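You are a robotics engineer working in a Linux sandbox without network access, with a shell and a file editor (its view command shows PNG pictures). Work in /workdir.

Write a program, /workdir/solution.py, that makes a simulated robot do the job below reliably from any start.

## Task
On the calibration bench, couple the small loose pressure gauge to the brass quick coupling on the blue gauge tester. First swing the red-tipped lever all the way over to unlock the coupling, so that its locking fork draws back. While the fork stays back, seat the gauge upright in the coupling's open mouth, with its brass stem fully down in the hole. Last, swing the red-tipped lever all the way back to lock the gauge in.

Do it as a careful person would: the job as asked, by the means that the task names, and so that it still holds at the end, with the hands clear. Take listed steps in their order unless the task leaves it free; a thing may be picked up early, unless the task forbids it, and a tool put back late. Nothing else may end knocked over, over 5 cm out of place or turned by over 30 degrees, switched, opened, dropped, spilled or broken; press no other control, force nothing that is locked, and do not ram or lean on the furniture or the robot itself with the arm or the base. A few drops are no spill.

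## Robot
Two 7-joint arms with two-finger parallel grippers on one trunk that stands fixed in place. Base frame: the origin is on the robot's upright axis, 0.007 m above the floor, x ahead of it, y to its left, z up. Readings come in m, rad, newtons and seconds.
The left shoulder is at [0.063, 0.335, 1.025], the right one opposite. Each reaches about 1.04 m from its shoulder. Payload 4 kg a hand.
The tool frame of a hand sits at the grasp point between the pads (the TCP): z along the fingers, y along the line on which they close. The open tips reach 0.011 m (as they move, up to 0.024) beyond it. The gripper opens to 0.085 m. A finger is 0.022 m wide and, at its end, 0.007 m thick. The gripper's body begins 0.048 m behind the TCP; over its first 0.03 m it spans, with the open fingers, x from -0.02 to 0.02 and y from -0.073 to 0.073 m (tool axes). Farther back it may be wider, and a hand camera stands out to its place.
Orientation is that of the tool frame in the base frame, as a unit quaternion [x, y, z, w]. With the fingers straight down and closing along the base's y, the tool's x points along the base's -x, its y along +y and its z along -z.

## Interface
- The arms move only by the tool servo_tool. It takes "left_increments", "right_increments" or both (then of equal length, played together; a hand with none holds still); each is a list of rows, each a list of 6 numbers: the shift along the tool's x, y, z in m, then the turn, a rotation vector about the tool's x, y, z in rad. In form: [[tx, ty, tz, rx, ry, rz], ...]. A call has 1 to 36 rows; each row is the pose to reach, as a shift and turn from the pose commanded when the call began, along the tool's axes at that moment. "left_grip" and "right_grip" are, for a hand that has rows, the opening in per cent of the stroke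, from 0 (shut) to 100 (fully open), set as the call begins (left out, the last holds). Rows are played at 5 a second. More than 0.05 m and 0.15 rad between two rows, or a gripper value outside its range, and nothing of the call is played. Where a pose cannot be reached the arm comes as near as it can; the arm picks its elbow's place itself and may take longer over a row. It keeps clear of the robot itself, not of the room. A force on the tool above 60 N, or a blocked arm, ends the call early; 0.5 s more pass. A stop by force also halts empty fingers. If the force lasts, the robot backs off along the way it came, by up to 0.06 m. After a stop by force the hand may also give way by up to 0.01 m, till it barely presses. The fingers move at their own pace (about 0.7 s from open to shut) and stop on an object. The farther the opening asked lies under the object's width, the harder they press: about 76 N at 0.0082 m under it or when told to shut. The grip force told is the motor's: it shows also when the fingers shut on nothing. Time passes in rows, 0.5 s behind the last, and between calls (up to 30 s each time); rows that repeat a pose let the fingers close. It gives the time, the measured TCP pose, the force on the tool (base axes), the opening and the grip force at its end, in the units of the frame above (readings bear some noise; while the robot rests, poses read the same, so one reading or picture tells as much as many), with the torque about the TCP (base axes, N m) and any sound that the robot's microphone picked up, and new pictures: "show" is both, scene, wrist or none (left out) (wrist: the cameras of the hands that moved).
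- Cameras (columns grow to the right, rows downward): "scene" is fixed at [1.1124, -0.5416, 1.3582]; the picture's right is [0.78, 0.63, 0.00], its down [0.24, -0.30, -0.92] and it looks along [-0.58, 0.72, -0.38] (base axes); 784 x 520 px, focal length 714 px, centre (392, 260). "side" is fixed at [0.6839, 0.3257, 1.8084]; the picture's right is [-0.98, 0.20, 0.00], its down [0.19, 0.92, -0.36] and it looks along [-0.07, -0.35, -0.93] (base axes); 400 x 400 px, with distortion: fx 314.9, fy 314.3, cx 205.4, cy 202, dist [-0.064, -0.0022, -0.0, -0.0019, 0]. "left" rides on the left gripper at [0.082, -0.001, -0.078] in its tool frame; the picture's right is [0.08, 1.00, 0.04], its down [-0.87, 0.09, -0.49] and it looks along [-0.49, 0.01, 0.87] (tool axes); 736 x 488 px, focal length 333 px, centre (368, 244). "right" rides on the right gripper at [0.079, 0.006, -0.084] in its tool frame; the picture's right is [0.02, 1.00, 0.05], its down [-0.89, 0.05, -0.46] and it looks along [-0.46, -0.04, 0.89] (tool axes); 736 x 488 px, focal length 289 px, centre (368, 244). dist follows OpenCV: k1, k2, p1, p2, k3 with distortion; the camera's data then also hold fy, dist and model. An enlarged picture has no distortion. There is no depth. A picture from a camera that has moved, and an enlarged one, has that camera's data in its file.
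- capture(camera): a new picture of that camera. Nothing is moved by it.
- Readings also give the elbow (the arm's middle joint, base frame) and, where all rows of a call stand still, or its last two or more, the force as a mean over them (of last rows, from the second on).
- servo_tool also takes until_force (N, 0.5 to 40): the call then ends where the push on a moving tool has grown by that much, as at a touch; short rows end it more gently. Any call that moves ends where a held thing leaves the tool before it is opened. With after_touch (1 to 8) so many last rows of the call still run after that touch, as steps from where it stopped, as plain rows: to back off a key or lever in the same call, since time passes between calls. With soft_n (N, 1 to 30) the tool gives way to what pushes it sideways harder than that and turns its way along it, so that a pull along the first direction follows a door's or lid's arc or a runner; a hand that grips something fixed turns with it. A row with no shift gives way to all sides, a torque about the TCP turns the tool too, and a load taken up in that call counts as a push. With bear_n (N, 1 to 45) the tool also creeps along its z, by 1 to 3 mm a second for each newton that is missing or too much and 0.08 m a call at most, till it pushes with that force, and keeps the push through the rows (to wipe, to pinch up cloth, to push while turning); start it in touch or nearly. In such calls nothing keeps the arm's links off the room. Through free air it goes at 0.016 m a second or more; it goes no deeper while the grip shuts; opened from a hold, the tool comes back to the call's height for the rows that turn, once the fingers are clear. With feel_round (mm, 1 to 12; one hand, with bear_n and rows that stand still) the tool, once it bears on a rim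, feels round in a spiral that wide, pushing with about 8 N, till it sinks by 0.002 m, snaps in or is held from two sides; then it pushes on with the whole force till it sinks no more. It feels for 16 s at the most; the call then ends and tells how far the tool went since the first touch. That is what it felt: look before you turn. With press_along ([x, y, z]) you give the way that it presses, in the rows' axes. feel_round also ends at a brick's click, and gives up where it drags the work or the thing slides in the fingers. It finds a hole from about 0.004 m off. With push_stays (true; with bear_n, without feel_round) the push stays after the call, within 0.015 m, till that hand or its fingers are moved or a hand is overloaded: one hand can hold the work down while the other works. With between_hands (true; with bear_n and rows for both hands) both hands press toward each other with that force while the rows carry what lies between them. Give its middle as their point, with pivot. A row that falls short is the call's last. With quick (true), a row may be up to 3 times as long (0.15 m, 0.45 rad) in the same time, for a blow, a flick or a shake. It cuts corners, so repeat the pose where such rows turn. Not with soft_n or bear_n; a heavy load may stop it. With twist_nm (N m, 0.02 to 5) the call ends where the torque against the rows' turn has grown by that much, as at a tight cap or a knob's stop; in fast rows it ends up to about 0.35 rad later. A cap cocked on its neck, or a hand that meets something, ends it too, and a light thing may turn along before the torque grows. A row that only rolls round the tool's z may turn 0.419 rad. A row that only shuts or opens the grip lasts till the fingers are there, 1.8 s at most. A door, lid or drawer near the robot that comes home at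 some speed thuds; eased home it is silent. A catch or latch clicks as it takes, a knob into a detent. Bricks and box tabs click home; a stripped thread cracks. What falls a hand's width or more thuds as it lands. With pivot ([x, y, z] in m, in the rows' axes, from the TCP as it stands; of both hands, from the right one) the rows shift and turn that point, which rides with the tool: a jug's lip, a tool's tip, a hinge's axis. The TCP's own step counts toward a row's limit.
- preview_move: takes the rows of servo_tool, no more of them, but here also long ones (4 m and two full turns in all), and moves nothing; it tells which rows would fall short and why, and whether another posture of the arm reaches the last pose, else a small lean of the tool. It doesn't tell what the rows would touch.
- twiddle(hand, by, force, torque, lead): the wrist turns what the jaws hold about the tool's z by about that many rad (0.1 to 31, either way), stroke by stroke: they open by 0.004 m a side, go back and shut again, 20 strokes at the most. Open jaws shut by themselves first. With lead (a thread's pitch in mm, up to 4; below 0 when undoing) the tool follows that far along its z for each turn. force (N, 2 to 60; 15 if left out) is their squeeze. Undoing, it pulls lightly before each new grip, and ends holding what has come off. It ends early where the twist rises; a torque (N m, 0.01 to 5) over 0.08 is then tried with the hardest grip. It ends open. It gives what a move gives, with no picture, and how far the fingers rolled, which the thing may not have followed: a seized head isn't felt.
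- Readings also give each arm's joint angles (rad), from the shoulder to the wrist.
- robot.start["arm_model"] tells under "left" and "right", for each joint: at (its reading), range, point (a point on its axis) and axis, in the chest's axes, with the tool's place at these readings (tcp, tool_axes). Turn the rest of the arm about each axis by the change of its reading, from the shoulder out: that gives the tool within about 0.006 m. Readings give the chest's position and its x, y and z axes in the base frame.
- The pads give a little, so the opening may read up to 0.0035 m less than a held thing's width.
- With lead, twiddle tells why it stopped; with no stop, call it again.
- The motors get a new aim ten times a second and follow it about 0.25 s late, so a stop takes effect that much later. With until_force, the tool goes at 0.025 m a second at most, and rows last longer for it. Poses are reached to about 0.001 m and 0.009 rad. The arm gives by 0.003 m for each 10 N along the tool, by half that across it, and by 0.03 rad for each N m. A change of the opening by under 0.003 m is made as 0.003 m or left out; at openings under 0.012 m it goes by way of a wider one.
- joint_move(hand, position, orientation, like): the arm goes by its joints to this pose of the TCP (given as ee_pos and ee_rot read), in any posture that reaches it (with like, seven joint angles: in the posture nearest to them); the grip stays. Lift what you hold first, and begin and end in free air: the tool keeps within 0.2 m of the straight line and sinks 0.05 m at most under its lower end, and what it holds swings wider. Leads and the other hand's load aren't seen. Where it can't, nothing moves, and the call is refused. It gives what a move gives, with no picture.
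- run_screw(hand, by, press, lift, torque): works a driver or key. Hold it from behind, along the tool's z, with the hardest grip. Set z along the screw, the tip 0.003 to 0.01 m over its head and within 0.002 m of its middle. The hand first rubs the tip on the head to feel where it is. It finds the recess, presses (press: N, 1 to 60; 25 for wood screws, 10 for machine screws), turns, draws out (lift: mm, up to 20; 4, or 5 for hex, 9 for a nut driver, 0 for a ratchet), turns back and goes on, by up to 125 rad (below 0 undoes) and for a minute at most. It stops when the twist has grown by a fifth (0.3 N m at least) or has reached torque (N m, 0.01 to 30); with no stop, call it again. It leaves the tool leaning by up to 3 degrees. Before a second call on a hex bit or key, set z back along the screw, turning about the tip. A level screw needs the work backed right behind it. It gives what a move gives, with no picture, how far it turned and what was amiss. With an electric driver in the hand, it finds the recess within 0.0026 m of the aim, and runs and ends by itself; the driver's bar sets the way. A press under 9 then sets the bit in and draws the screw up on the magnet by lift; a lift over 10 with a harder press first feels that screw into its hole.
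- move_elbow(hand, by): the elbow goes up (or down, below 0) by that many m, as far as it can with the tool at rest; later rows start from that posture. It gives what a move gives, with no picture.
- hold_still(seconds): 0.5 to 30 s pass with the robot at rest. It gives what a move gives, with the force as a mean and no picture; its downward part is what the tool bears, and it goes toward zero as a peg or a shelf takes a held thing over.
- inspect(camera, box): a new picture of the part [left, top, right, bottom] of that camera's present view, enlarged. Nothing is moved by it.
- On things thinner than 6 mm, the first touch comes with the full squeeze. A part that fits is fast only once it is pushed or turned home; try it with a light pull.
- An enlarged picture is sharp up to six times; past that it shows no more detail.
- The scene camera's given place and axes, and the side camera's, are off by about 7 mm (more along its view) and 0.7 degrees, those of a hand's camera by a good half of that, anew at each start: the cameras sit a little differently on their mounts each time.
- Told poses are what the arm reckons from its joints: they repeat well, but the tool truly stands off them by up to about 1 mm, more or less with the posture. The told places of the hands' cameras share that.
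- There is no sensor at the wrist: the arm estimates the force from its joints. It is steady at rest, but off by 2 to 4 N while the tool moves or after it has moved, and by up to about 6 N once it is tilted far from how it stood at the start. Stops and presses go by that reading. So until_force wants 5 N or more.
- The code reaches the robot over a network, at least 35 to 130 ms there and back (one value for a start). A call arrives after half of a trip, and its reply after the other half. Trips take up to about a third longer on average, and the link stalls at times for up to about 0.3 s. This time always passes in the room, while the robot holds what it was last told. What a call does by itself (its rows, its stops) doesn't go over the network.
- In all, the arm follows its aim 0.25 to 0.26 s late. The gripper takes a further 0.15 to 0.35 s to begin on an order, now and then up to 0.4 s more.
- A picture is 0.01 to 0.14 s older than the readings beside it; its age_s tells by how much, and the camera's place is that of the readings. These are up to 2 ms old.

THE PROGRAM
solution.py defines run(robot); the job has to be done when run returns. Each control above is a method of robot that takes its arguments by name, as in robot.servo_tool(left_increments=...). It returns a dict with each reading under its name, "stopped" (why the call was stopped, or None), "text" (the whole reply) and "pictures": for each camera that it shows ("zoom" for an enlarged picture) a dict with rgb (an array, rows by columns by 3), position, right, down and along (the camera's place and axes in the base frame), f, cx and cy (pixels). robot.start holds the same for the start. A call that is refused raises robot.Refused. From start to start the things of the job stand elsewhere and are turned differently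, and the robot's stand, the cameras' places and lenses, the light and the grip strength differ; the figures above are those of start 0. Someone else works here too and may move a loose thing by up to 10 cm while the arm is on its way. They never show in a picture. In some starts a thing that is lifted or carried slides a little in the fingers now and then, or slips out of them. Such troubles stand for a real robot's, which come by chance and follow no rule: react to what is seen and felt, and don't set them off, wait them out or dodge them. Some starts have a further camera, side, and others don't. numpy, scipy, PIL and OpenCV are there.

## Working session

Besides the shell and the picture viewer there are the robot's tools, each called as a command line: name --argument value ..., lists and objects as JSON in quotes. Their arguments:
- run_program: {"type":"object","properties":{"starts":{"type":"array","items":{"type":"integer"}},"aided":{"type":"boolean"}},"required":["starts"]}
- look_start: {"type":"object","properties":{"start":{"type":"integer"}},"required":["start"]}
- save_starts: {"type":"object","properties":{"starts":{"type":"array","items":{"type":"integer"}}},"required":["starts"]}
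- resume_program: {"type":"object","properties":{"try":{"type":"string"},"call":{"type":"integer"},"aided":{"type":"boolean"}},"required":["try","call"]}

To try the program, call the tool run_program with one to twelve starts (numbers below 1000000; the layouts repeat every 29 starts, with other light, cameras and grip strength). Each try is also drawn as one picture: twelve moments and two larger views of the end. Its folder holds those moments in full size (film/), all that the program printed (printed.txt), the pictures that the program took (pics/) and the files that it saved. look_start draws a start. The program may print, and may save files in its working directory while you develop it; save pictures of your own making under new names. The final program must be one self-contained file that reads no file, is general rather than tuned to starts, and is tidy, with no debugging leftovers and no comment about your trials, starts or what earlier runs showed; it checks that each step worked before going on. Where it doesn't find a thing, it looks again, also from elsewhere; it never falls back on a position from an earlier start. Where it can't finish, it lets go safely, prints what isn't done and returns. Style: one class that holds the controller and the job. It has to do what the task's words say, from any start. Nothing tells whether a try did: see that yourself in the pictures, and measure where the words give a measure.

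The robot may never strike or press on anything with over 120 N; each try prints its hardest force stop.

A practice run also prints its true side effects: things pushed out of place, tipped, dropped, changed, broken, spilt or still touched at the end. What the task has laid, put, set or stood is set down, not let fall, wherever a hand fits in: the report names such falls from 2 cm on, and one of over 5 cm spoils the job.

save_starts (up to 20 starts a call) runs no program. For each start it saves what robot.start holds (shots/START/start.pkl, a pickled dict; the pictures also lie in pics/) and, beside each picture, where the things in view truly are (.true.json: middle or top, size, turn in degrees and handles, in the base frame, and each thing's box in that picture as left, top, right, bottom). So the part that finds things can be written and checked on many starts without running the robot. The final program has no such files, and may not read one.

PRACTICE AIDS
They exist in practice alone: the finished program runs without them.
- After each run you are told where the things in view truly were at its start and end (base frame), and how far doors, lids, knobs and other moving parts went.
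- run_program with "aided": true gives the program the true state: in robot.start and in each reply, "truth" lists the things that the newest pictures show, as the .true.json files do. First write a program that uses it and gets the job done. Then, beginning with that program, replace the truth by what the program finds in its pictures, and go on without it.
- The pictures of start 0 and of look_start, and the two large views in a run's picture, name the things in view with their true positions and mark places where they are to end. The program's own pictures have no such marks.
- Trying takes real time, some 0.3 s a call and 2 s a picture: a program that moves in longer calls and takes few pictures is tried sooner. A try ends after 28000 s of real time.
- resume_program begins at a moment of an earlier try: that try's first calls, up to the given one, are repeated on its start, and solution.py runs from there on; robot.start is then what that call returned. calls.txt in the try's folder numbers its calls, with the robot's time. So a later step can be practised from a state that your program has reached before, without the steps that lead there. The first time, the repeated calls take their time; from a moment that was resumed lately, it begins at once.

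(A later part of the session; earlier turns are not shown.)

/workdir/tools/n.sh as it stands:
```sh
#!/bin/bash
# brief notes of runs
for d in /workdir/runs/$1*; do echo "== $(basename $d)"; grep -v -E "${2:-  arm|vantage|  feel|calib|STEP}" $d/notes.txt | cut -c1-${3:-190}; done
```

View /workdir/runs/035_start237/film.png

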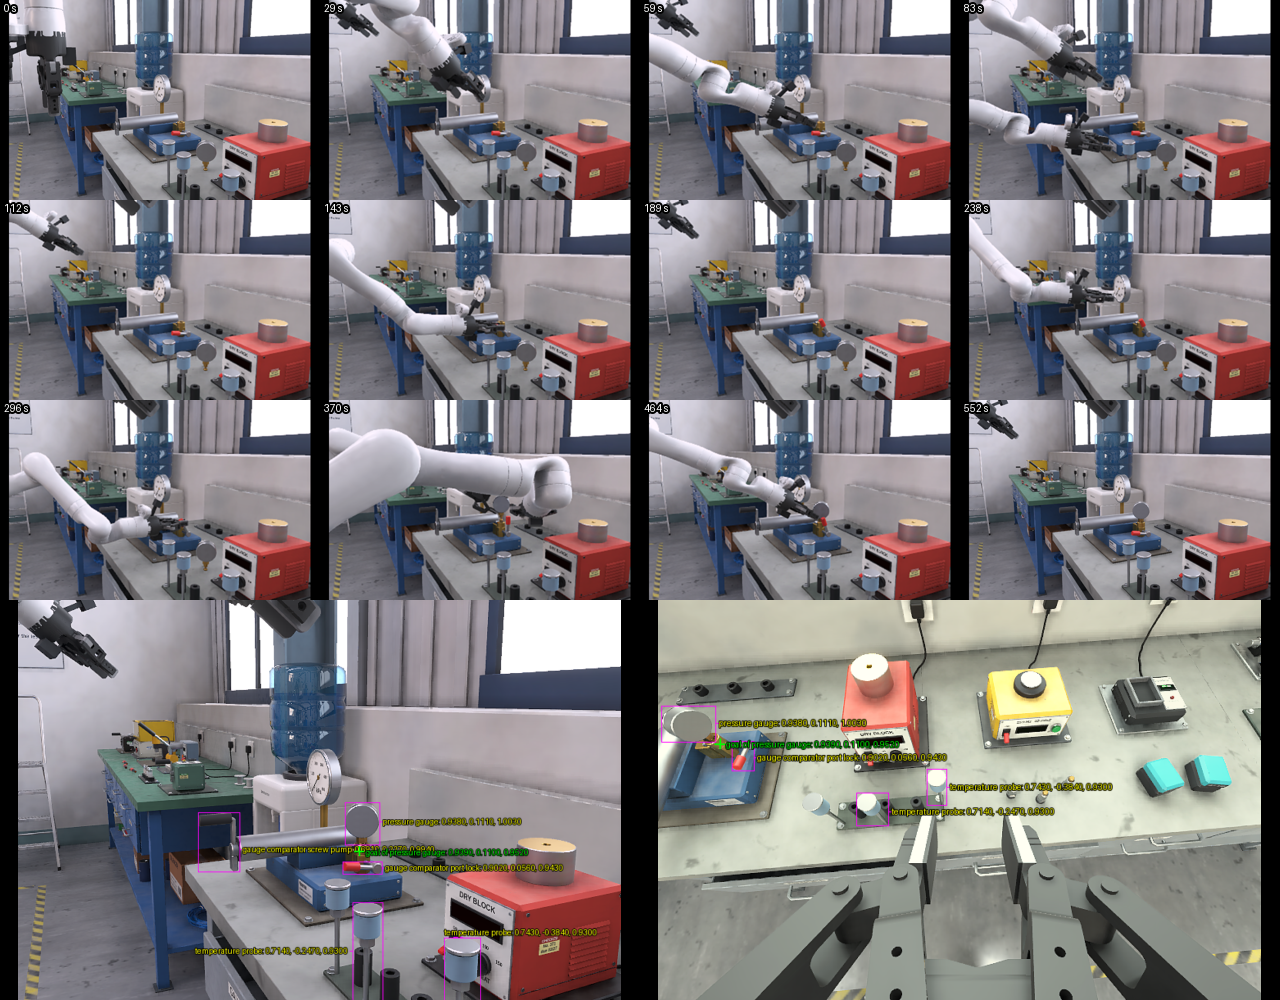

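run_program --starts '[239,240,241,242,243,244,245,246,247,248,249,250]'

```text
start 239: the program ran to its end; ended at 379 s after 192 calls; force stops 0; side effects: none; picture: runs/036_start239/film.png
truly, at the start (base frame, m): gauge comparator port lock middle [0.798, 0.006, 0.937], turned to 80.0 degrees (shut 0.0, open 80.0); pressure gauge middle [0.591, -0.195, 0.897], turned 124.0 degrees; gauge comparator test port top [0.827, 0.064, 0.946], turned -86.0 degrees; gauge comparator screw pump middle [0.566, 0.146, 0.988], turned to -0.0 degrees (shut 0.0, open 3600.0); temperature probe middle [0.684, -0.225, 0.924], turned -47.0 degrees; gauge comparator vent valve middle [0.696, 0.265, 0.914], turned to 0.0 degrees (shut 0.0, open 90.0); temperature probe middle [0.701, -0.329, 0.924], turned -114.0 degrees; temperature probe middle [0.687, -0.397, 0.924], turned -86.0 degrees; gauge comparator locking fork middle [0.826, 0.076, 0.956], slid to 0.018 (shut 0.0, open 0.018)
truly, at the end (base frame, m): gauge comparator port lock middle [0.798, 0.006, 0.937], turned to 80.0 degrees (shut 0.0, open 80.0); pressure gauge middle [0.827, 0.063, 0.997], turned 164.0 degrees; gauge comparator test port top [0.827, 0.064, 0.946], turned -86.0 degrees; temperature probe middle [0.687, -0.397, 0.924], turned -86.0 degrees; temperature probe middle [0.701, -0.329, 0.924], turned -114.0 degrees; temperature probe middle [0.684, -0.225, 0.924], turned -47.0 degrees
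truly, parts that move: gauge comparator port lock turns from 0 (shut) to 80 (open) degrees: 80 at the start, -0 to 80 on the way, 80 at the end; gauge comparator screw pump turns from 0 (shut) to 3600 (open) degrees: -0 at the start, -0 to -0 on the way, -0 at the end; gauge comparator vent valve turns from 0 (shut) to 90 (open) degrees: 0 at the start, 0 to 0 on the way, 0 at the end; gauge comparator locking fork slides from 0 (shut) to 18 (open) mm: 18 at the start, -0 to 18 on the way, 18 at the end; dry block calibrator power switch turns from 0 (shut) to 56 (open) degrees: -0 at the start, -0 to -0 on the way, -0 at the end; dry block calibrator heat knob turns from 0 (shut) to 120 (open) degrees: 0 at the start, 0 to 0 on the way, 0 at the end; calibration bench gauges drawer slides from 0 (shut) to 326 (open) mm: 0 at the start, 0 to 0 on the way, 0 at the end; calibration bench adaptors drawer slides from 0 (shut) to 326 (open) mm: 46.4 at the start, 46.4 to 46.4 on the way, 46.4 at the end

start 240: the program ran to its end; ended at 358 s after 187 calls; force stops 0; side effects: none; picture: runs/036_start240/film.png
truly, at the start (base frame, m): gauge comparator port lock middle [0.86, 0.025, 0.94], turned to 80.0 degrees (shut 0.0, open 80.0); pressure gauge middle [0.732, -0.092, 0.9], turned 22.0 degrees; gauge comparator test port top [0.894, 0.08, 0.949], turned -91.0 degrees; gauge comparator screw pump middle [0.64, 0.184, 0.991], turned to -0.0 degrees (shut 0.0, open 3600.0); temperature probe middle [0.709, -0.177, 0.927], turned -61.0 degrees; temperature probe middle [0.696, -0.298, 0.927], turned -106.0 degrees; temperature probe middle [0.723, -0.402, 0.927], turned -70.0 degrees; gauge comparator vent valve middle [0.781, 0.292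, 0.917], turned to 0.0 degrees (shut 0.0, open 90.0)
truly, at the end (base frame, m): gauge comparator port lock middle [0.86, 0.025, 0.94], turned to 80.0 degrees (shut 0.0, open 80.0); pressure gauge middle [0.893, 0.08, 1.0], turned 70.0 degrees; gauge comparator test port top [0.894, 0.08, 0.949], turned -91.0 degrees; temperature probe middle [0.723, -0.402, 0.927], turned -70.0 degrees; temperature probe middle [0.696, -0.298, 0.927], turned -106.0 degrees; gauge comparator screw pump middle [0.64, 0.184, 0.991], turned to -0.0 degrees (shut 0.0, open 3600.0)
truly, parts that move: gauge comparator port lock turns from 0 (shut) to 80 (open) degrees: 80 at the start, 0 to 80 on the way, 80 at the end; gauge comparator screw pump turns from 0 (shut) to 3600 (open) degrees: -0 at the start, -0 to -0 on the way, -0 at the end; gauge comparator vent valve turns from 0 (shut) to 90 (open) degrees: 0 at the start, 0 to 0 on the way, 0 at the end; dry block calibrator power switch turns from 0 (shut) to 56 (open) degrees: -0 at the start, -0 to -0 on the way, -0 at the end; dry block calibrator heat knob turns from 0 (shut) to 120 (open) degrees: 0 at the start, 0 to 0 on the way, 0 at the end; gauge comparator locking fork slides from 0 (shut) to 18 (open) mm: 18 at the start, 0 to 18 on the way, 18 at the end; calibration bench gauges drawer slides from 0 (shut) to 326 (open) mm: 54.6 at the start, 54.6 to 54.6 on the way, 54.6 at the end; vibration calibrator power switch turns from 0 (shut) to 56 (open) degrees: -0 at the start, -0 to -0 on the way, -0 at the end

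start 241: the program ran to its end; ended at 408 s after 219 calls; force stops 0; side effects: none; picture: runs/036_start241/film.png
truly, at the start (base frame, m): gauge comparator port lock middle [0.821, 0.033, 0.944], turned to 80.0 degrees (shut 0.0, open 80.0); pressure gauge middle [0.631, 0.04, 0.904], turned 38.0 degrees; gauge comparator test port top [0.848, 0.092, 0.953], turned -84.0 degrees; gauge comparator screw pump middle [0.585, 0.167, 0.995], turned to -0.0 degrees (shut 0.0, open 3600.0); temperature probe middle [0.709, -0.233, 0.931], turned -84.0 degrees
truly, at the end (base frame, m): gauge comparator port lock middle [0.821, 0.033, 0.944], turned to 80.0 degrees (shut 0.0, open 80.0); pressure gauge middle [0.848, 0.092, 1.004], turned 25.0 degrees; gauge comparator test port top [0.848, 0.092, 0.953], turned -84.0 degrees; temperature probe middle [0.722, -0.372, 0.931], turned -84.0 degrees; temperature probe middle [0.715, -0.303, 0.931], turned -84.0 degrees; temperature probe middle [0.709, -0.233, 0.931], turned -84.0 degrees; gauge comparator screw pump middle [0.585, 0.167, 0.995], turned to -0.0 degrees (shut 0.0, open 3600.0)
truly, parts that move: gauge comparator port lock turns from 0 (shut) to 80 (open) degrees: 80 at the start, 0 to 80 on the way, 80 at the end; gauge comparator screw pump turns from 0 (shut) to 3600 (open) degrees: -0 at the start, -0 to -0 on the way, -0 at the end; gauge comparator vent valve turns from 0 (shut) to 90 (open) degrees: 0 at the start, 0 to 0 on the way, 0 at the end; dry block calibrator power switch turns from 0 (shut) to 56 (open) degrees: -0 at the start, -0 to -0 on the way, -0 at the end; dry block calibrator heat knob turns from 0 (shut) to 120 (open) degrees: 0 at the start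, 0 to 0 on the way, 0 at the end; gauge comparator locking fork slides from 0 (shut) to 18 (open) mm: 18 at the start, 0 to 18 on the way, 18 at the end; vibration calibrator power switch turns from 0 (shut) to 56 (open) degrees: -0 at the start, -0 to -0 on the way, -0 at the end; calibration bench gauges drawer slides from 0 (shut) to 326 (open) mm: 0 at the start, 0 to 0 on the way, 0 at the end

start 242: the program ran to its end; ended at 402 s after 194 calls; force stops 0; side effects: none; picture: runs/036_start242/film.png
truly, at the start (base frame, m): gauge comparator port lock middle [0.816, -0.02, 0.95], turned to 80.0 degrees (shut 0.0, open 80.0); pressure gauge middle [0.657, -0.069, 0.91], turned -4.0 degrees; gauge comparator test port top [0.853, 0.034, 0.959], turned -94.0 degrees; temperature probe middle [0.659, -0.262, 0.937], turned -94.0 degrees; gauge comparator screw pump middle [0.606, 0.153, 1.001], turned to -0.0 degrees (shut 0.0, open 3600.0); temperature probe middle [0.653, -0.332, 0.937], turned -94.0 degrees; temperature probe middle [0.648, -0.402, 0.937], turned -94.0 degrees
truly, at the end (base frame, m): gauge comparator port lock middle [0.816, -0.02, 0.95], turned to 80.0 degrees (shut 0.0, open 80.0); pressure gauge middle [0.852, 0.033, 1.01], turned -24.0 degrees; gauge comparator test port top [0.853, 0.034, 0.959], turned -94.0 degrees; temperature probe middle [0.648, -0.402, 0.937], turned -94.0 degrees; temperature probe middle [0.653, -0.332, 0.937], turned -94.0 degrees; temperature probe middle [0.659, -0.262, 0.937], turned -94.0 degrees; gauge comparator screw pump middle [0.606, 0.153, 1.001], turned to -0.0 degrees (shut 0.0, open 3600.0)
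truly, parts that move: gauge comparator port lock turns from 0 (shut) to 80 (open) degrees: 80 at the start, 0 to 80 on the way, 80 at the end; gauge comparator screw pump turns from 0 (shut) to 3600 (open) degrees: -0 at the start, -0 to -0 on the way, -0 at the end; dry block calibrator power switch turns from 0 (shut) to 56 (open) degrees: -0 at the start, -0 to -0 on the way, -0 at the end; dry block calibrator heat knob turns from 0 (shut) to 120 (open) degrees: 0 at the start, 0 to 0 on the way, 0 at the end; gauge comparator locking fork slides from 0 (shut) to 18 (open) mm: 18 at the start, 0 to 18 on the way, 18 at the end; gauge comparator vent valve turns from 0 (shut) to 90 (open) degrees: 0 at the start, 0 to 0 on the way, 0 at the end; calibration bench gauges drawer slides from 0 (shut) to 326 (open) mm: 0 at the start, 0 to 0 on the way, 0 at the end; vibration calibrator power switch turns from 0 (shut) to 56 (open) degrees: -0 at the start, -0 to -0 on the way, -0 at the end

start 243: the program ran to its end; ended at 460 s after 229 calls; force stops 0; side effects: none; picture: runs/036_start243/film.png
truly, at the start (base frame, m): gauge comparator port lock middle [0.775, 0.052, 0.938], turned to 80.0 degrees (shut 0.0, open 80.0); pressure gauge middle [0.612, -0.091, 0.899], turned -178.0 degrees; gauge comparator test port top [0.804, 0.11, 0.948], turned -87.0 degrees; gauge comparator screw pump middle [0.544, 0.195, 0.99], turned to -0.0 degrees (shut 0.0, open 3600.0); temperature probe middle [0.653, -0.21, 0.926], turned -87.0 degrees; temperature probe middle [0.657, -0.28, 0.926], turned -87.0 degrees; temperature probe middle [0.661, -0.349, 0.926], turned -87.0 degrees; gauge comparator vent valve middle [0.676, 0.313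, 0.916], turned to 0.0 degrees (shut 0.0, open 90.0); gauge comparator locking fork middle [0.804, 0.122, 0.958], slid to 0.018 (shut 0.0, open 0.018); dry block calibrator power switch middle [0.777, -0.23, 0.897], turned to -0.0 degrees (shut 0.0, open 56.0)
truly, at the end (base frame, m): gauge comparator port lock middle [0.775, 0.052, 0.939], turned to 79.9 degrees (shut 0.0, open 80.0); pressure gauge middle [0.804, 0.11, 0.999], turned 163.0 degrees; gauge comparator test port top [0.804, 0.11, 0.948], turned -87.0 degrees; temperature probe middle [0.661, -0.349, 0.926], turned -87.0 degrees; temperature probe middle [0.657, -0.28, 0.926], turned -87.0 degrees; temperature probe middle [0.653, -0.21, 0.926], turned -87.0 degrees; gauge comparator screw pump middle [0.544, 0.195, 0.99], turned to -0.0 degrees (shut 0.0, open 3600.0)
truly, parts that move: gauge comparator port lock turns from 0 (shut) to 80 (open) degrees: 80 at the start, -0 to 80 on the way, 79.9 at the end; gauge comparator screw pump turns from 0 (shut) to 3600 (open) degrees: -0 at the start, -0 to -0 on the way, -0 at the end; gauge comparator vent valve turns from 0 (shut) to 90 (open) degrees: 0 at the start, 0 to 0 on the way, 0 at the end; gauge comparator locking fork slides from 0 (shut) to 18 (open) mm: 18 at the start, -0 to 18 on the way, 18 at the end; dry block calibrator power switch turns from 0 (shut) to 56 (open) degrees: -0 at the start, -0 to -0 on the way, -0 at the end; dry block calibrator heat knob turns from 0 (shut) to 120 (open) degrees: 0 at the start, 0 to 0 on the way, 0 at the end; calibration bench gauges drawer slides from 0 (shut) to 326 (open) mm: 0 at the start, 0 to 0 on the way, 0 at the end

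start 244: the program ran to its end; ended at 414 s after 203 calls; force stops 0; side effects: none; picture: runs/036_start244/film.png
truly, at the start (base frame, m): gauge comparator port lock middle [0.802, 0.116, 0.947], turned to 80.0 degrees (shut 0.0, open 80.0); pressure gauge middle [0.782, -0.116, 0.907], turned 107.0 degrees; gauge comparator test port top [0.828, 0.175, 0.956], turned -84.0 degrees; gauge comparator screw pump middle [0.564, 0.247, 0.998], turned to -0.0 degrees (shut 0.0, open 3600.0); temperature probe middle [0.667, -0.194, 0.934], turned -40.0 degrees; temperature probe middle [0.712, -0.121, 0.934], turned -59.0 degrees; gauge comparator vent valve middle [0.69, 0.371, 0.924], turned to 0.0 degrees (shut 0.0, open 90.0); temperature probe middle [0.708, -0.291, 0.934], turned -84.0 degrees
truly, at the end (base frame, m): gauge comparator port lock middle [0.802, 0.116, 0.947], turned to 80.0 degrees (shut 0.0, open 80.0); pressure gauge middle [0.828, 0.175, 1.007], turned 176.0 degrees; gauge comparator test port top [0.828, 0.175, 0.956], turned -84.0 degrees; temperature probe middle [0.708, -0.291, 0.934], turned -84.0 degrees; gauge comparator screw pump middle [0.564, 0.247, 0.998], turned to -0.0 degrees (shut 0.0, open 3600.0); temperature probe middle [0.667, -0.194, 0.934], turned -40.0 degrees
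truly, parts that move: gauge comparator port lock turns from 0 (shut) to 80 (open) degrees: 80 at the start, -0 to 80 on the way, 80 at the end; gauge comparator screw pump turns from 0 (shut) to 3600 (open) degrees: -0 at the start, -0 to -0 on the way, -0 at the end; gauge comparator vent valve turns from 0 (shut) to 90 (open) degrees: 0 at the start, 0 to 0 on the way, 0 at the end; dry block calibrator power switch turns from 0 (shut) to 56 (open) degrees: -0 at the start, -0 to -0 on the way, -0 at the end; dry block calibrator heat knob turns from 0 (shut) to 120 (open) degrees: 0 at the start, 0 to 0 on the way, 0 at the end; gauge comparator locking fork slides from 0 (shut) to 18 (open) mm: 18 at the start, -0 to 18 on the way, 18 at the end; calibration bench gauges drawer slides from 0 (shut) to 326 (open) mm: 0 at the start, 0 to 0 on the way, 0 at the end; calibration bench sensors drawer slides from 0 (shut) to 326 (open) mm: 45.4 at the start, 45.4 to 45.4 on the way, 45.4 at the end

start 245: the program ran to its end; ended at 421 s after 226 calls; force stops 0; side effects: none; picture: runs/036_start245/film.png
truly, at the start (base frame, m): gauge comparator port lock middle [0.884, 0.0, 0.948], turned to 80.0 degrees (shut 0.0, open 80.0); pressure gauge middle [0.955, -0.173, 0.908], turned -135.0 degrees; gauge comparator test port top [0.918, 0.055, 0.957], turned -92.0 degrees; gauge comparator screw pump middle [0.666, 0.163, 0.999], turned to -0.0 degrees (shut 0.0, open 3600.0); temperature probe middle [0.715, -0.207, 0.935], turned -125.0 degrees
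truly, at the end (base frame, m): gauge comparator port lock middle [0.884, 0.0, 0.948], turned to 80.0 degrees (shut 0.0, open 80.0); pressure gauge middle [0.918, 0.057, 1.008], turned -112.0 degrees; gauge comparator test port top [0.918, 0.055, 0.957], turned -92.0 degrees; temperature probe middle [0.735, -0.39, 0.935], turned -92.0 degrees; temperature probe middle [0.762, -0.314, 0.935], turned -100.0 degrees
truly, parts that move: gauge comparator port lock turns from 0 (shut) to 80 (open) degrees: 80 at the start, 0 to 80 on the way, 80 at the end; gauge comparator screw pump turns from 0 (shut) to 3600 (open) degrees: -0 at the start, -0 to -0 on the way, -0 at the end; dry block calibrator power switch turns from 0 (shut) to 56 (open) degrees: -0 at the start, -0 to -0 on the way, -0 at the end; dry block calibrator heat knob turns from 0 (shut) to 120 (open) degrees: 0 at the start, 0 to 0 on the way, 0 at the end; gauge comparator locking fork slides from 0 (shut) to 18 (open) mm: 18 at the start, 0 to 18 on the way, 18 at the end; calibration bench gauges drawer slides from 0 (shut) to 326 (open) mm: 0 at the start, 0 to 0 on the way, 0 at the end; gauge comparator vent valve turns from 0 (shut) to 90 (open) degrees: 0 at the start, 0 to 0 on the way, 0 at the end; calibration bench sensors drawer slides from 0 (shut) to 326 (open) mm: 43.8 at the start, 43.8 to 43.8 on the way, 43.8 at the end

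start 246: the program ran to its end; ended at 406 s after 208 calls; force stops 0; side effects: none; picture: runs/036_start246/film.png
truly, at the start (base frame, m): gauge comparator port lock middle [0.848, 0.128, 0.942], turned to 80.0 degrees (shut 0.0, open 80.0); pressure gauge middle [0.693, -0.056, 0.902], turned -163.0 degrees; gauge comparator test port top [0.876, 0.187, 0.951], turned -85.0 degrees; gauge comparator screw pump middle [0.614, 0.266, 0.994], turned to -0.0 degrees (shut 0.0, open 3600.0); temperature probe middle [0.719, -0.111, 0.929], turned -102.0 degrees; gauge comparator vent valve middle [0.743, 0.387, 0.92], turned to 0.0 degrees (shut 0.0, open 90.0)
truly, at the end (base frame, m): gauge comparator port lock middle [0.848, 0.128, 0.942], turned to 80.0 degrees (shut 0.0, open 80.0); pressure gauge middle [0.875, 0.186, 1.002], turned 175.0 degrees; gauge comparator test port top [0.876, 0.187, 0.951], turned -85.0 degrees; gauge comparator screw pump middle [0.614, 0.266, 0.994], turned to -0.0 degrees (shut 0.0, open 3600.0); temperature probe middle [0.779, -0.317, 0.929], turned -137.0 degrees
truly, parts that move: gauge comparator port lock turns from 0 (shut) to 80 (open) degrees: 80 at the start, -0 to 80 on the way, 80 at the end; gauge comparator screw pump turns from 0 (shut) to 3600 (open) degrees: -0 at the start, -0 to -0 on the way, -0 at the end; gauge comparator vent valve turns from 0 (shut) to 90 (open) degrees: 0 at the start, 0 to 0 on the way, 0 at the end; dry block calibrator power switch turns from 0 (shut) to 56 (open) degrees: -0 at the start, -0 to -0 on the way, -0 at the end; dry block calibrator heat knob turns from 0 (shut) to 120 (open) degrees: 0 at the start, 0 to 0 on the way, 0 at the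 end; gauge comparator locking fork slides from 0 (shut) to 18 (open) mm: 18 at the start, -0 to 18 on the way, 18 at the end; calibration bench gauges drawer slides from 0 (shut) to 326 (open) mm: 55.4 at the start, 55.4 to 55.4 on the way, 55.4 at the end; vibration calibrator power switch turns from 0 (shut) to 56 (open) degrees: -0 at the start, -0 to -0 on the way, -0 at the end

start 247: the program ran to its end; ended at 376 s after 198 calls; force stops 0; side effects: none; picture: runs/036_start247/film.png
truly, at the start (base frame, m): gauge comparator port lock middle [0.802, 0.084, 0.946], turned to 80.0 degrees (shut 0.0, open 80.0); pressure gauge middle [0.604, 0.151, 0.906], turned 13.0 degrees; gauge comparator test port top [0.829, 0.143, 0.955], turned -84.0 degrees; gauge comparator screw pump middle [0.565, 0.216, 0.997], turned to -0.0 degrees (shut 0.0, open 3600.0); temperature probe middle [0.692, -0.183, 0.933], turned -84.0 degrees; gauge comparator vent valve middle [0.691, 0.339, 0.923], turned to 0.0 degrees (shut 0.0, open 90.0); temperature probe middle [0.699, -0.253, 0.933], turned -84.0 degrees
truly, at the end (base frame, m): gauge comparator port lock middle [0.802, 0.084, 0.946], turned to 80.0 degrees (shut 0.0, open 80.0); pressure gauge middle [0.829, 0.144, 1.006], turned -14.0 degrees; gauge comparator test port top [0.829, 0.143, 0.955], turned -84.0 degrees; temperature probe middle [0.707, -0.323, 0.933], turned -84.0 degrees; temperature probe middle [0.699, -0.253, 0.933], turned -84.0 degrees; gauge comparator screw pump middle [0.565, 0.216, 0.997], turned to -0.0 degrees (shut 0.0, open 3600.0); temperature probe middle [0.692, -0.183, 0.933], turned -84.0 degrees
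truly, parts that move: gauge comparator port lock turns from 0 (shut) to 80 (open) degrees: 80 at the start, -0 to 80 on the way, 80 at the end; gauge comparator screw pump turns from 0 (shut) to 3600 (open) degrees: -0 at the start, -0 to -0 on the way, -0 at the end; gauge comparator vent valve turns from 0 (shut) to 90 (open) degrees: 0 at the start, 0 to 0 on the way, 0 at the end; dry block calibrator power switch turns from 0 (shut) to 56 (open) degrees: -0 at the start, -0 to -0 on the way, -0 at the end; dry block calibrator heat knob turns from 0 (shut) to 120 (open) degrees: 0 at the start, 0 to 0 on the way, 0 at the end; gauge comparator locking fork slides from 0 (shut) to 18 (open) mm: 18 at the start, -0 to 18 on the way, 18 at the end; vibration calibrator power switch turns from 0 (shut) to 56 (open) degrees: -0 at the start, -0 to -0 on the way, -0 at the end; calibration bench gauges drawer slides from 0 (shut) to 326 (open) mm: 0 at the start, 0 to 0 on the way, 0 at the end

start 248: the program ran to its end; ended at 434 s after 232 calls; force stops 0; side effects: none; picture: runs/036_start248/film.png
truly, at the start (base frame, m): gauge comparator port lock middle [0.852, 0.007, 0.943], turned to 80.0 degrees (shut 0.0, open 80.0); pressure gauge middle [0.949, -0.071, 0.903], turned -104.0 degrees; gauge comparator test port top [0.883, 0.064, 0.952], turned -88.0 degrees; gauge comparator screw pump middle [0.625, 0.157, 0.994], turned to -0.0 degrees (shut 0.0, open 3600.0)
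truly, at the end (base frame, m): gauge comparator port lock middle [0.884, 0.008, 0.97], turned to 0.0 degrees (shut 0.0, open 80.0); pressure gauge middle [0.951, -0.036, 0.869], turned -105.0 degrees; gauge comparator test port top [0.883, 0.064, 0.952], turned -88.0 degrees; temperature probe middle [0.725, -0.391, 0.93], turned -88.0 degrees; temperature probe middle [0.723, -0.321, 0.93], turned -88.0 degrees; temperature probe middle [0.721, -0.251, 0.93], turned -88.0 degrees
truly, parts that move: gauge comparator port lock turns from 0 (shut) to 80 (open) degrees: 80 at the start, 0 to 80 on the way, 0 at the end; gauge comparator screw pump turns from 0 (shut) to 3600 (open) degrees: -0 at the start, -0 to -0 on the way, -0 at the end; dry block calibrator power switch turns from 0 (shut) to 56 (open) degrees: -0 at the start, -0 to -0 on the way, -0 at the end; dry block calibrator heat knob turns from 0 (shut) to 120 (open) degrees: 0 at the start, 0 to 0 on the way, 0 at the end; gauge comparator locking fork slides from 0 (shut) to 18 (open) mm: 18 at the start, 0 to 18 on the way, 0 at the end; vibration calibrator power switch turns from 0 (shut) to 56 (open) degrees: -0 at the start, -0 to -0 on the way, -0 at the end; gauge comparator vent valve turns from 0 (shut) to 90 (open) degrees: 0 at the start, 0 to 0 on the way, 0 at the end; calibration bench gauges drawer slides from 0 (shut) to 326 (open) mm: 0 at the start, 0 to 0 on the way, 0 at the end
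Not done: seating the gauge, locking the gauge in (no grip on the gauge is free).

start 249: the program ran to its end; ended at 492 s after 261 calls; force stops 0; side effects: none; picture: runs/036_start249/film.png
truly, at the start (base frame, m): gauge comparator port lock middle [0.775, 0.073, 0.933], turned to 80.0 degrees (shut 0.0, open 80.0); pressure gauge middle [0.686, -0.248, 0.893], turned -75.0 degrees; gauge comparator test port top [0.81, 0.128, 0.942], turned -93.0 degrees; gauge comparator screw pump middle [0.56, 0.239, 0.984], turned to -0.0 degrees (shut 0.0, open 3600.0); temperature probe middle [0.611, -0.224, 0.92], turned -108.0 degrees; temperature probe middle [0.645, -0.152, 0.92], turned -93.0 degrees; temperature probe middle [0.62, -0.314, 0.92], turned -93.0 degrees; gauge comparator vent valve middle [0.703, 0.343, 0.91], turned to 0.0 degrees (shut 0.0, open 90.0); dry block calibrator power switch middle [0.748, -0.208, 0.891], turned to -0.0 degrees (shut 0.0, open 56.0); dry block calibrator heat knob middle [0.749, -0.272, 0.894], turned to 0.0 degrees (shut 0.0, open 120.0); gauge comparator locking fork middle [0.811, 0.14, 0.952], slid to 0.018 (shut 0.0, open 0.018)
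truly, at the end (base frame, m): gauge comparator port lock middle [0.775, 0.073, 0.933], turned to 80.0 degrees (shut 0.0, open 80.0); pressure gauge middle [0.81, 0.127, 0.993], turned -12.0 degrees; gauge comparator test port top [0.81, 0.128, 0.942], turned -93.0 degrees; temperature probe middle [0.62, -0.314, 0.92], turned -93.0 degrees; temperature probe middle [0.611, -0.224, 0.92], turned -108.0 degrees; gauge comparator screw pump middle [0.56, 0.239, 0.984], turned to -0.0 degrees (shut 0.0, open 3600.0)
truly, parts that move: gauge comparator port lock turns from 0 (shut) to 80 (open) degrees: 80 at the start, 0 to 80 on the way, 80 at the end; gauge comparator screw pump turns from 0 (shut) to 3600 (open) degrees: -0 at the start, -0 to -0 on the way, -0 at the end; gauge comparator vent valve turns from 0 (shut) to 90 (open) degrees: 0 at the start, 0 to 0 on the way, 0 at the end; dry block calibrator power switch turns from 0 (shut) to 56 (open) degrees: -0 at the start, -0 to -0 on the way, -0 at the end; dry block calibrator heat knob turns from 0 (shut) to 120 (open) degrees: 0 at the start, 0 to 0 on the way, 0 at the end; gauge comparator locking fork slides from 0 (shut) to 18 (open) mm: 18 at the start, 0 to 18 on the way, 18 at the end; vibration calibrator power switch turns from 0 (shut) to 56 (open) degrees: -0 at the start, -0 to -0 on the way, -0 at the end; calibration bench adaptors drawer slides from 0 (shut) to 326 (open) mm: 0 at the start, 0 to 0 on the way, 0 at the end

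start 250: the program ran to its end; ended at 314 s after 176 calls; force stops 0; side effects: none; picture: runs/036_start250/film.png
truly, at the start (base frame, m): gauge comparator port lock middle [0.777, -0.243, 0.94], turned to 80.0 degrees (shut 0.0, open 80.0); pressure gauge middle [0.798, -0.319, 0.9], turned 94.0 degrees; gauge comparator test port top [0.837, -0.219, 0.949], turned -129.0 degrees; temperature probe middle [0.511, -0.355, 0.927], turned -129.0 degrees; temperature probe middle [0.467, -0.41, 0.927], turned -129.0 degrees; temperature probe middle [0.423, -0.464, 0.927], turned -129.0 degrees; gauge comparator screw pump middle [0.701, 0.018, 0.991], turned to -0.0 degrees (shut 0.0, open 3600.0); dry block calibrator power switch middle [0.589, -0.454, 0.899], turned to -0.0 degrees (shut 0.0, open 56.0); dry block calibrator heat knob middle [0.553, -0.506, 0.901], turned to 0.0 degrees (shut 0.0, open 120.0)
truly, at the end (base frame, m): gauge comparator port lock middle [0.777, -0.243, 0.94], turned to 80.0 degrees (shut 0.0, open 80.0); pressure gauge middle [0.837, -0.22, 1.0], turned 111.0 degrees; gauge comparator test port top [0.837, -0.219, 0.949], turned -129.0 degrees; temperature probe middle [0.467, -0.41, 0.927], turned -129.0 degrees; temperature probe middle [0.423, -0.464, 0.927], turned -129.0 degrees; temperature probe middle [0.511, -0.355, 0.927], turned -129.0 degrees; dry block calibrator heat knob middle [0.553, -0.506, 0.901], turned to 0.0 degrees (shut 0.0, open 120.0); dry block calibrator power switch middle [0.589, -0.454, 0.899], turned to -0.0 degrees (shut 0.0, open 56.0)
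truly, parts that move: gauge comparator port lock turns from 0 (shut) to 80 (open) degrees: 80 at the start, -0 to 80 on the way, 80 at the end; gauge comparator screw pump turns from 0 (shut) to 3600 (open) degrees: -0 at the start, -0 to -0 on the way, -0 at the end; dry block calibrator power switch turns from 0 (shut) to 56 (open) degrees: -0 at the start, -0 to -0 on the way, -0 at the end; dry block calibrator heat knob turns from 0 (shut) to 120 (open) degrees: 0 at the start, 0 to 0 on the way, 0 at the end; gauge comparator locking fork slides from 0 (shut) to 18 (open) mm: 18 at the start, -0 to 18 on the way, 18 at the end; vibration calibrator power switch turns from 0 (shut) to 56 (open) degrees: -0 at the start, -0 to -0 on the way, -0 at the end; calibration bench gauges drawer slides from 0 (shut) to 326 (open) mm: 0 at the start, 0 to 0 on the way, 0 at the end; gauge comparator vent valve turns from 0 (shut) to 90 (open) degrees: 0 at the start, 0 to 0 on the way, 0 at the end
```

View /workdir/runs/036_start248/film.png

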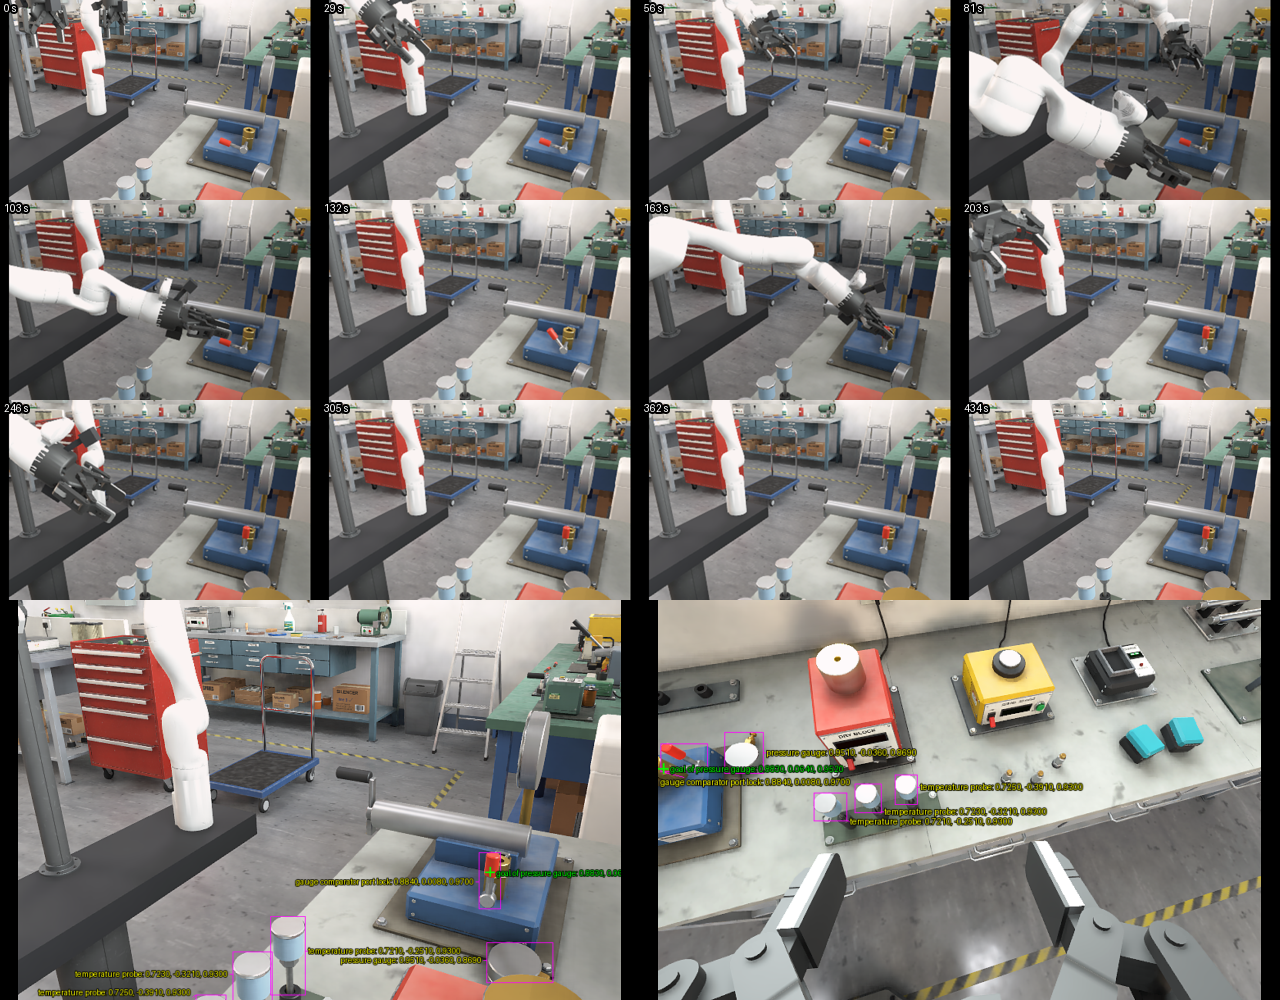

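```bash
cd /workdir && ls runs/036_start248/pics | grep png | tr '\n' ' '; echo; awk '{printf "%s:%s:%s  ", $1,$2,substr($4,1,4)}' runs/036_start248/calls.txt; echo; cat dev/dbg.py; cat tools/b.sh; cat dev/resume.py
```

```text
000_left.png 000_right.png 000_scene.png 000_side.png 005_zoom.png 006_zoom.png 007_zoom.png 008_zoom.png 009_left.png 010_right.png 016_right.png 019_right.png 024_right.png 029_right.png 035_right.png 040_zoom.png 047_zoom.png 053_zoom.png 058_zoom.png 073_zoom.png 094_zoom.png 107_zoom.png 111_zoom.png 119_zoom.png 135_right.png 138_right.png 143_right.png 146_right.png 150_right.png 155_zoom.png 159_zoom.png 170_right.png 173_right.png 177_right.png 180_right.png 185_right.png 190_zoom.png 194_zoom.png 204_right.png 208_right.png 212_right.png 215_right.png 219_right.png 224_zoom.png 228_zoom.png 238_right.png 241_right.png 246_right.png 249_right.png 253_right.png 258_zoom.png 262_zoom.png 
1:8.4:join  2:16.5:join  3:16.6:insp  4:16.7:insp  5:16.9:insp  6:17.0:insp  7:17.3:capt  8:17.4:capt  9:20.2:serv  10:20.3:prev  11:22.4:serv  12:24.3:serv  13:24.4:capt  14:24.5:prev  15:26.6:serv  16:26.7:capt  17:26.8:prev  18:28.7:serv  19:30.6:serv  20:30.7:capt  21:30.8:prev  22:33.9:serv  23:36.0:serv  24:36.1:capt  25:36.2:prev  26:38.5:serv  27:42.5:serv  28:44.4:serv  29:44.5:capt  30:56.0:prev  31:58.3:serv  32:60.5:serv  33:60.5:insp  34:60.7:prev  35:62.8:serv  36:64.7:serv  37:68.8:move  38:68.9:insp  39:70.0:prev  40:72.3:serv  41:74.5:serv  42:76.6:serv  43:76.7:insp  44:76.8:prev  45:79.2:serv  46:81.3:serv  47:81.4:insp  48:83.9:serv  49:85.7:serv  50:87.4:serv  51:97.8:join  52:100.2:serv  53:100.5:prev  54:103.2:serv  55:106.9:move  56:108.9:serv  57:109.0:prev  58:109.0:insp  59:112.5:serv  60:114.4:serv  61:118.5:serv  62:120.3:serv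  63:122.7:serv  64:125.1:serv  65:127.4:serv  66:132.1:serv  67:144.4:join  68:145.7:serv  69:145.8:prev  70:148.5:serv  71:151.2:serv  72:153.3:serv  73:153.4:prev  74:153.4:insp  75:156.6:serv  76:158.6:serv  77:162.8:serv  78:163.5:serv  79:164.3:serv  80:167.3:serv  81:169.7:serv  82:169.8:prev  83:171.4:serv  84:174.1:serv  85:174.1:insp  86:174.2:prev  87:176.0:serv  88:177.6:serv  89:177.6:insp  90:180.9:serv  91:181.0:prev  92:182.9:serv  93:184.8:serv  94:186.6:serv  95:186.6:prev  96:186.7:insp  97:189.9:serv  98:191.8:serv  99:193.3:serv  100:195.2:serv  101:197.6:serv  102:199.6:serv  103:201.5:serv  104:203.5:serv  105:205.4:serv  106:205.5:prev  107:207.5:serv  108:209.2:serv  109:211.0:serv  110:211.0:capt  111:211.1:prev  112:213.1:serv  113:213.1:capt  114:213.2:prev  115:215.1:serv  116:217.0:serv  117:217.1:capt  118:217.2:prev  119:218.8:serv  120:218.9:capt  121:218.9:prev  122:221.3:serv  123:223.3:serv  124:223.3:capt  125:232.8:prev  126:235.2:serv  127:237.7:serv  128:237.8:insp  129:238.1:prev  130:240.5:serv  131:242.3:serv  132:242.3:insp  133:245.6:serv  134:247.4:serv  135:250.1:serv  136:260.6:join  137:260.7:prev  138:262.7:serv  139:264.6:serv  140:266.6:serv  141:266.6:capt  142:266.7:prev  143:268.7:serv  144:268.7:capt  145:268.8:prev  146:270.7:serv  147:272.6:serv  148:272.6:capt  149:272.7:prev  150:274.3:serv  151:274.4:capt  152:274.5:prev  153:276.8:serv  154:278.9:serv  155:279.0:capt  156:289.0:prev  157:291.2:serv  158:293.3:serv  159:293.3:insp  160:293.6:prev  161:295.9:serv  162:297.7:serv  163:297.7:insp  164:301.1:serv  165:302.9:serv  166:305.1:serv  167:314.9:join  168:315.0:prev  169:317.0:serv  170:318.9:serv  171:320.9:serv  172:320.9:capt  173:321.0:prev  174:323.0:serv  175:323.0:capt  176:323.1:prev  177:325.0:serv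  178:326.8:serv  179:326.9:capt  180:327.0:prev  181:328.6:serv  182:328.7:capt  183:328.8:prev  184:331.0:serv  185:332.9:serv  186:333.0:capt  187:343.0:prev  188:345.3:serv  189:347.3:serv  190:347.3:insp  191:347.7:prev  192:349.6:serv  193:354.4:move  194:354.4:insp  195:358.1:serv  196:360.3:serv  197:362.5:serv  198:372.6:join  199:372.7:prev  200:374.6:serv  201:376.6:serv  202:378.5:serv  203:378.6:capt  204:378.7:prev  205:380.6:serv  206:380.7:capt  207:380.8:prev  208:382.6:serv  209:384.5:serv  210:384.5:capt  211:384.6:prev  212:386.3:serv  213:386.4:capt  214:386.5:prev  215:388.6:serv  216:390.6:serv  217:390.7:capt  218:401.2:prev  219:403.5:serv  220:405.4:serv  221:405.5:insp  222:405.9:prev  223:409.0:serv  224:409.8:move  225:409.9:insp  226:413.2:serv  227:414.6:move  228:416.5:serv  229:417.8:move  230:419.8:serv  231:421.7:serv  232:433.6:join  


# ---- dev only
import pickle, time, traceback
LOG, TRUTH, STATE = [], {}, {'t': 0, 'calls': 0}
NOTES = open('notes.txt', 'w')
def fmt(a):
    if isinstance(a, (float, np.floating)): return f'{a:.3g}' if abs(a) < 1 else f'{a:.1f}'
    if isinstance(a, (np.ndarray, list, tuple)) and np.ndim(a) == 1: return '[' + ' '.join(f'{x:.1f}' for x in a) + ']'
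    if isinstance(a, np.ndarray) and a.ndim == 0: return fmt(float(a))
    return str(a)
def note(*a):
    print(f"{STATE['t']:.0f}/{STATE['calls']}", *map(fmt, a), file=NOTES, flush=True)
def describe(T):
    z = T[:3, 2]; az, tilt = heading(z), np.arccos(-z[2]); R = tool_axes(az, tilt).T @ T[:3, :3]
    return f'(az {az/DEG:.0f} tilt {tilt/DEG:.0f} roll {heading(R[:,0])/DEG:.0f})'
class watched:
    def __init__(s, r):
        s.r = r; s.start = r.start; s.Refused = r.Refused; s.see(r.start)
    def see(s, rep):
        for t in rep.get('truth') or []: TRUTH[t['name']] = dict(t, t=STATE['calls'])
        STATE['t'] = rep.get('t', STATE['t']); return rep
    def __getattr__(s, k):
        def f(**kw):
            STATE['calls'] += 1
            return s.see(getattr(s.r, k)(**kw))
        return f
def true_tester():
    tr = TRUTH
    if 'gauge comparator test port' not in tr or 'gauge comparator port lock' not in tr: return None
    P = np.array(tr['gauge comparator test port']['top']); ey = -unit(np.array(tr['gauge comparator port lock']['axis'])); return pose(P - Z * 0.1, np.c_[np.cross(ey, Z), ey, Z])
def true_lever(): return TRUTH.get('gauge comparator port lock', {}).get('now')
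def note_tester(tag, T, share, lever=None, red=None):
    T0 = true_tester(); e = () if T0 is None or T is None else ('err', (inverse(T0) @ T)[:3, 3] * 1000, rotvec_of(inverse(T0) @ T)[2] / DEG)
    note(tag, share, *(() if T is None else (T[:3, 3] * 1000, heading(T[:3, 0]) / DEG)), *e, *(() if lever is None else ('lever', lever / DEG, red, 'true', true_lever())))
    LOG.append(dict(tag=tag, frame=T))
def note_gauge(tag, job, G, share, ref=None, stem=None):
    if G is None: return note(tag, None)
    a = [tag, share, 'at', apply(inverse(job.tester), G[:3, 3]) * 1000, 'tilt', np.arccos(np.clip(G[2, 2], -1, 1)) / DEG, 'yaw', heading(G[:3, 0]) / DEG]
    if ref is not None: a += ['off', (G - ref)[:3, 3] * 1000, 'foot', (apply(G, -Z * .068) - apply(ref, -Z * .068)) * 1000]
    if stem is not None: a += ['stem', stem]
    g = TRUTH.get('pressure gauge')
    if g: a += ['| err', (apply(G, -Z * 0.017) - g['centre']) * 1000, 'tilt', g.get('tilt'), 'yaw', g['yaw']]
    note(*a); LOG.append(dict(tag=tag, frame=G))
def note_lever(job, hand, felt, r):
    L = lever_frame(job.tester, felt[-1])
    note('  feel', felt[-1] / DEG, 'aim', r / DEG + np.sign(r - .7) * 2 * (len(felt) - 1), 'true', true_lever(), 'F', L[:3, :3].T @ job.readings[f'{hand}_ft_force'], 'M', L[:3, :3].T @ job.readings[f'{hand}_torque'])
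def note_arm(job, hand, goal):
    off, ang = gap_between(job.tool(hand), goal)
    note('  arm', hand, job.readings[f'{hand}_joint angles'], 'elbow z', job.readings[f'{hand}_elbow'][2] * 100, 'off', off * 1000, ang / DEG)
def note_picture(job, hand, pic):
    p = dict(pic); p['rgb'] = cv2.imencode('.png', pic['rgb'])[1]
    LOG.append(dict(tag='pic', cam=hand, pic=p, K=job.correction[hand], balls=np.vstack([job.hand_in_room(h) for h in HANDS]), truth=dict(TRUTH), call=STATE['calls'],
                    readings={k: v for k, v in job.readings.items() if k not in ('pictures', 'text', 'truth')}, tester=job.tester, gauge=job.gauge, lever=job.lever, held=job.held))
    STATE['job'] = job
def save_log():
    job = STATE.get('job')
    LOG.append(dict(tag='end', probes=job and job.probes, clutter=None if job is None or job.clutter is None else job.clutter.data))
    pickle.dump(LOG, open('log.pkl', 'wb'))
_run = run
def run(robot):
    try: _run(robot)
    except Exception:
        traceback.print_exc(); note(traceback.format_exc()); save_log(); raise
#!/bin/bash
/workdir/tools/n.sh "$1" "  arm|  elbow|vantage|  feel|calib|STEP|last look|hold|rough|fine|tester|coupling|pressed|STOP.*changed by as|seated|probe|stroke${2:+|$2}" ${3:-150}


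_init = GaugeJob.__init__
def init(self, robot):
    r = dict(robot.servo_tool(left_increments=[[0.]*6]*5, right_increments=[[0.]*6]*5, left_grip=100, right_grip=100, show="wrist"))
    r["arm_model"] = {'left': {'point': [[0.06, 0.33, -0.1284], [0.0629, 0.3345, 0.0], [0.069, 0.3382, 0.2104], [0.0685, 0.331, 0.4207], [0.2441, 0.2238, 0.4548], [0.3348, 0.172, 0.4721], [0.3347, 0.1719, 0.3047]]}, 'right': {'point': [[0.06, -0.33, -0.1284], [0.0604, -0.3354, 0.0], [0.1214, -0.3377, 0.2014], [0.1784, -0.3285, 0.4038], [0.3476, -0.207, 0.4134], [0.4353, -0.1477, 0.4178], [0.4351, -0.1476, 0.2504]]}}
    robot.start = r; _init(self, robot)
GaugeJob.__init__ = init
```

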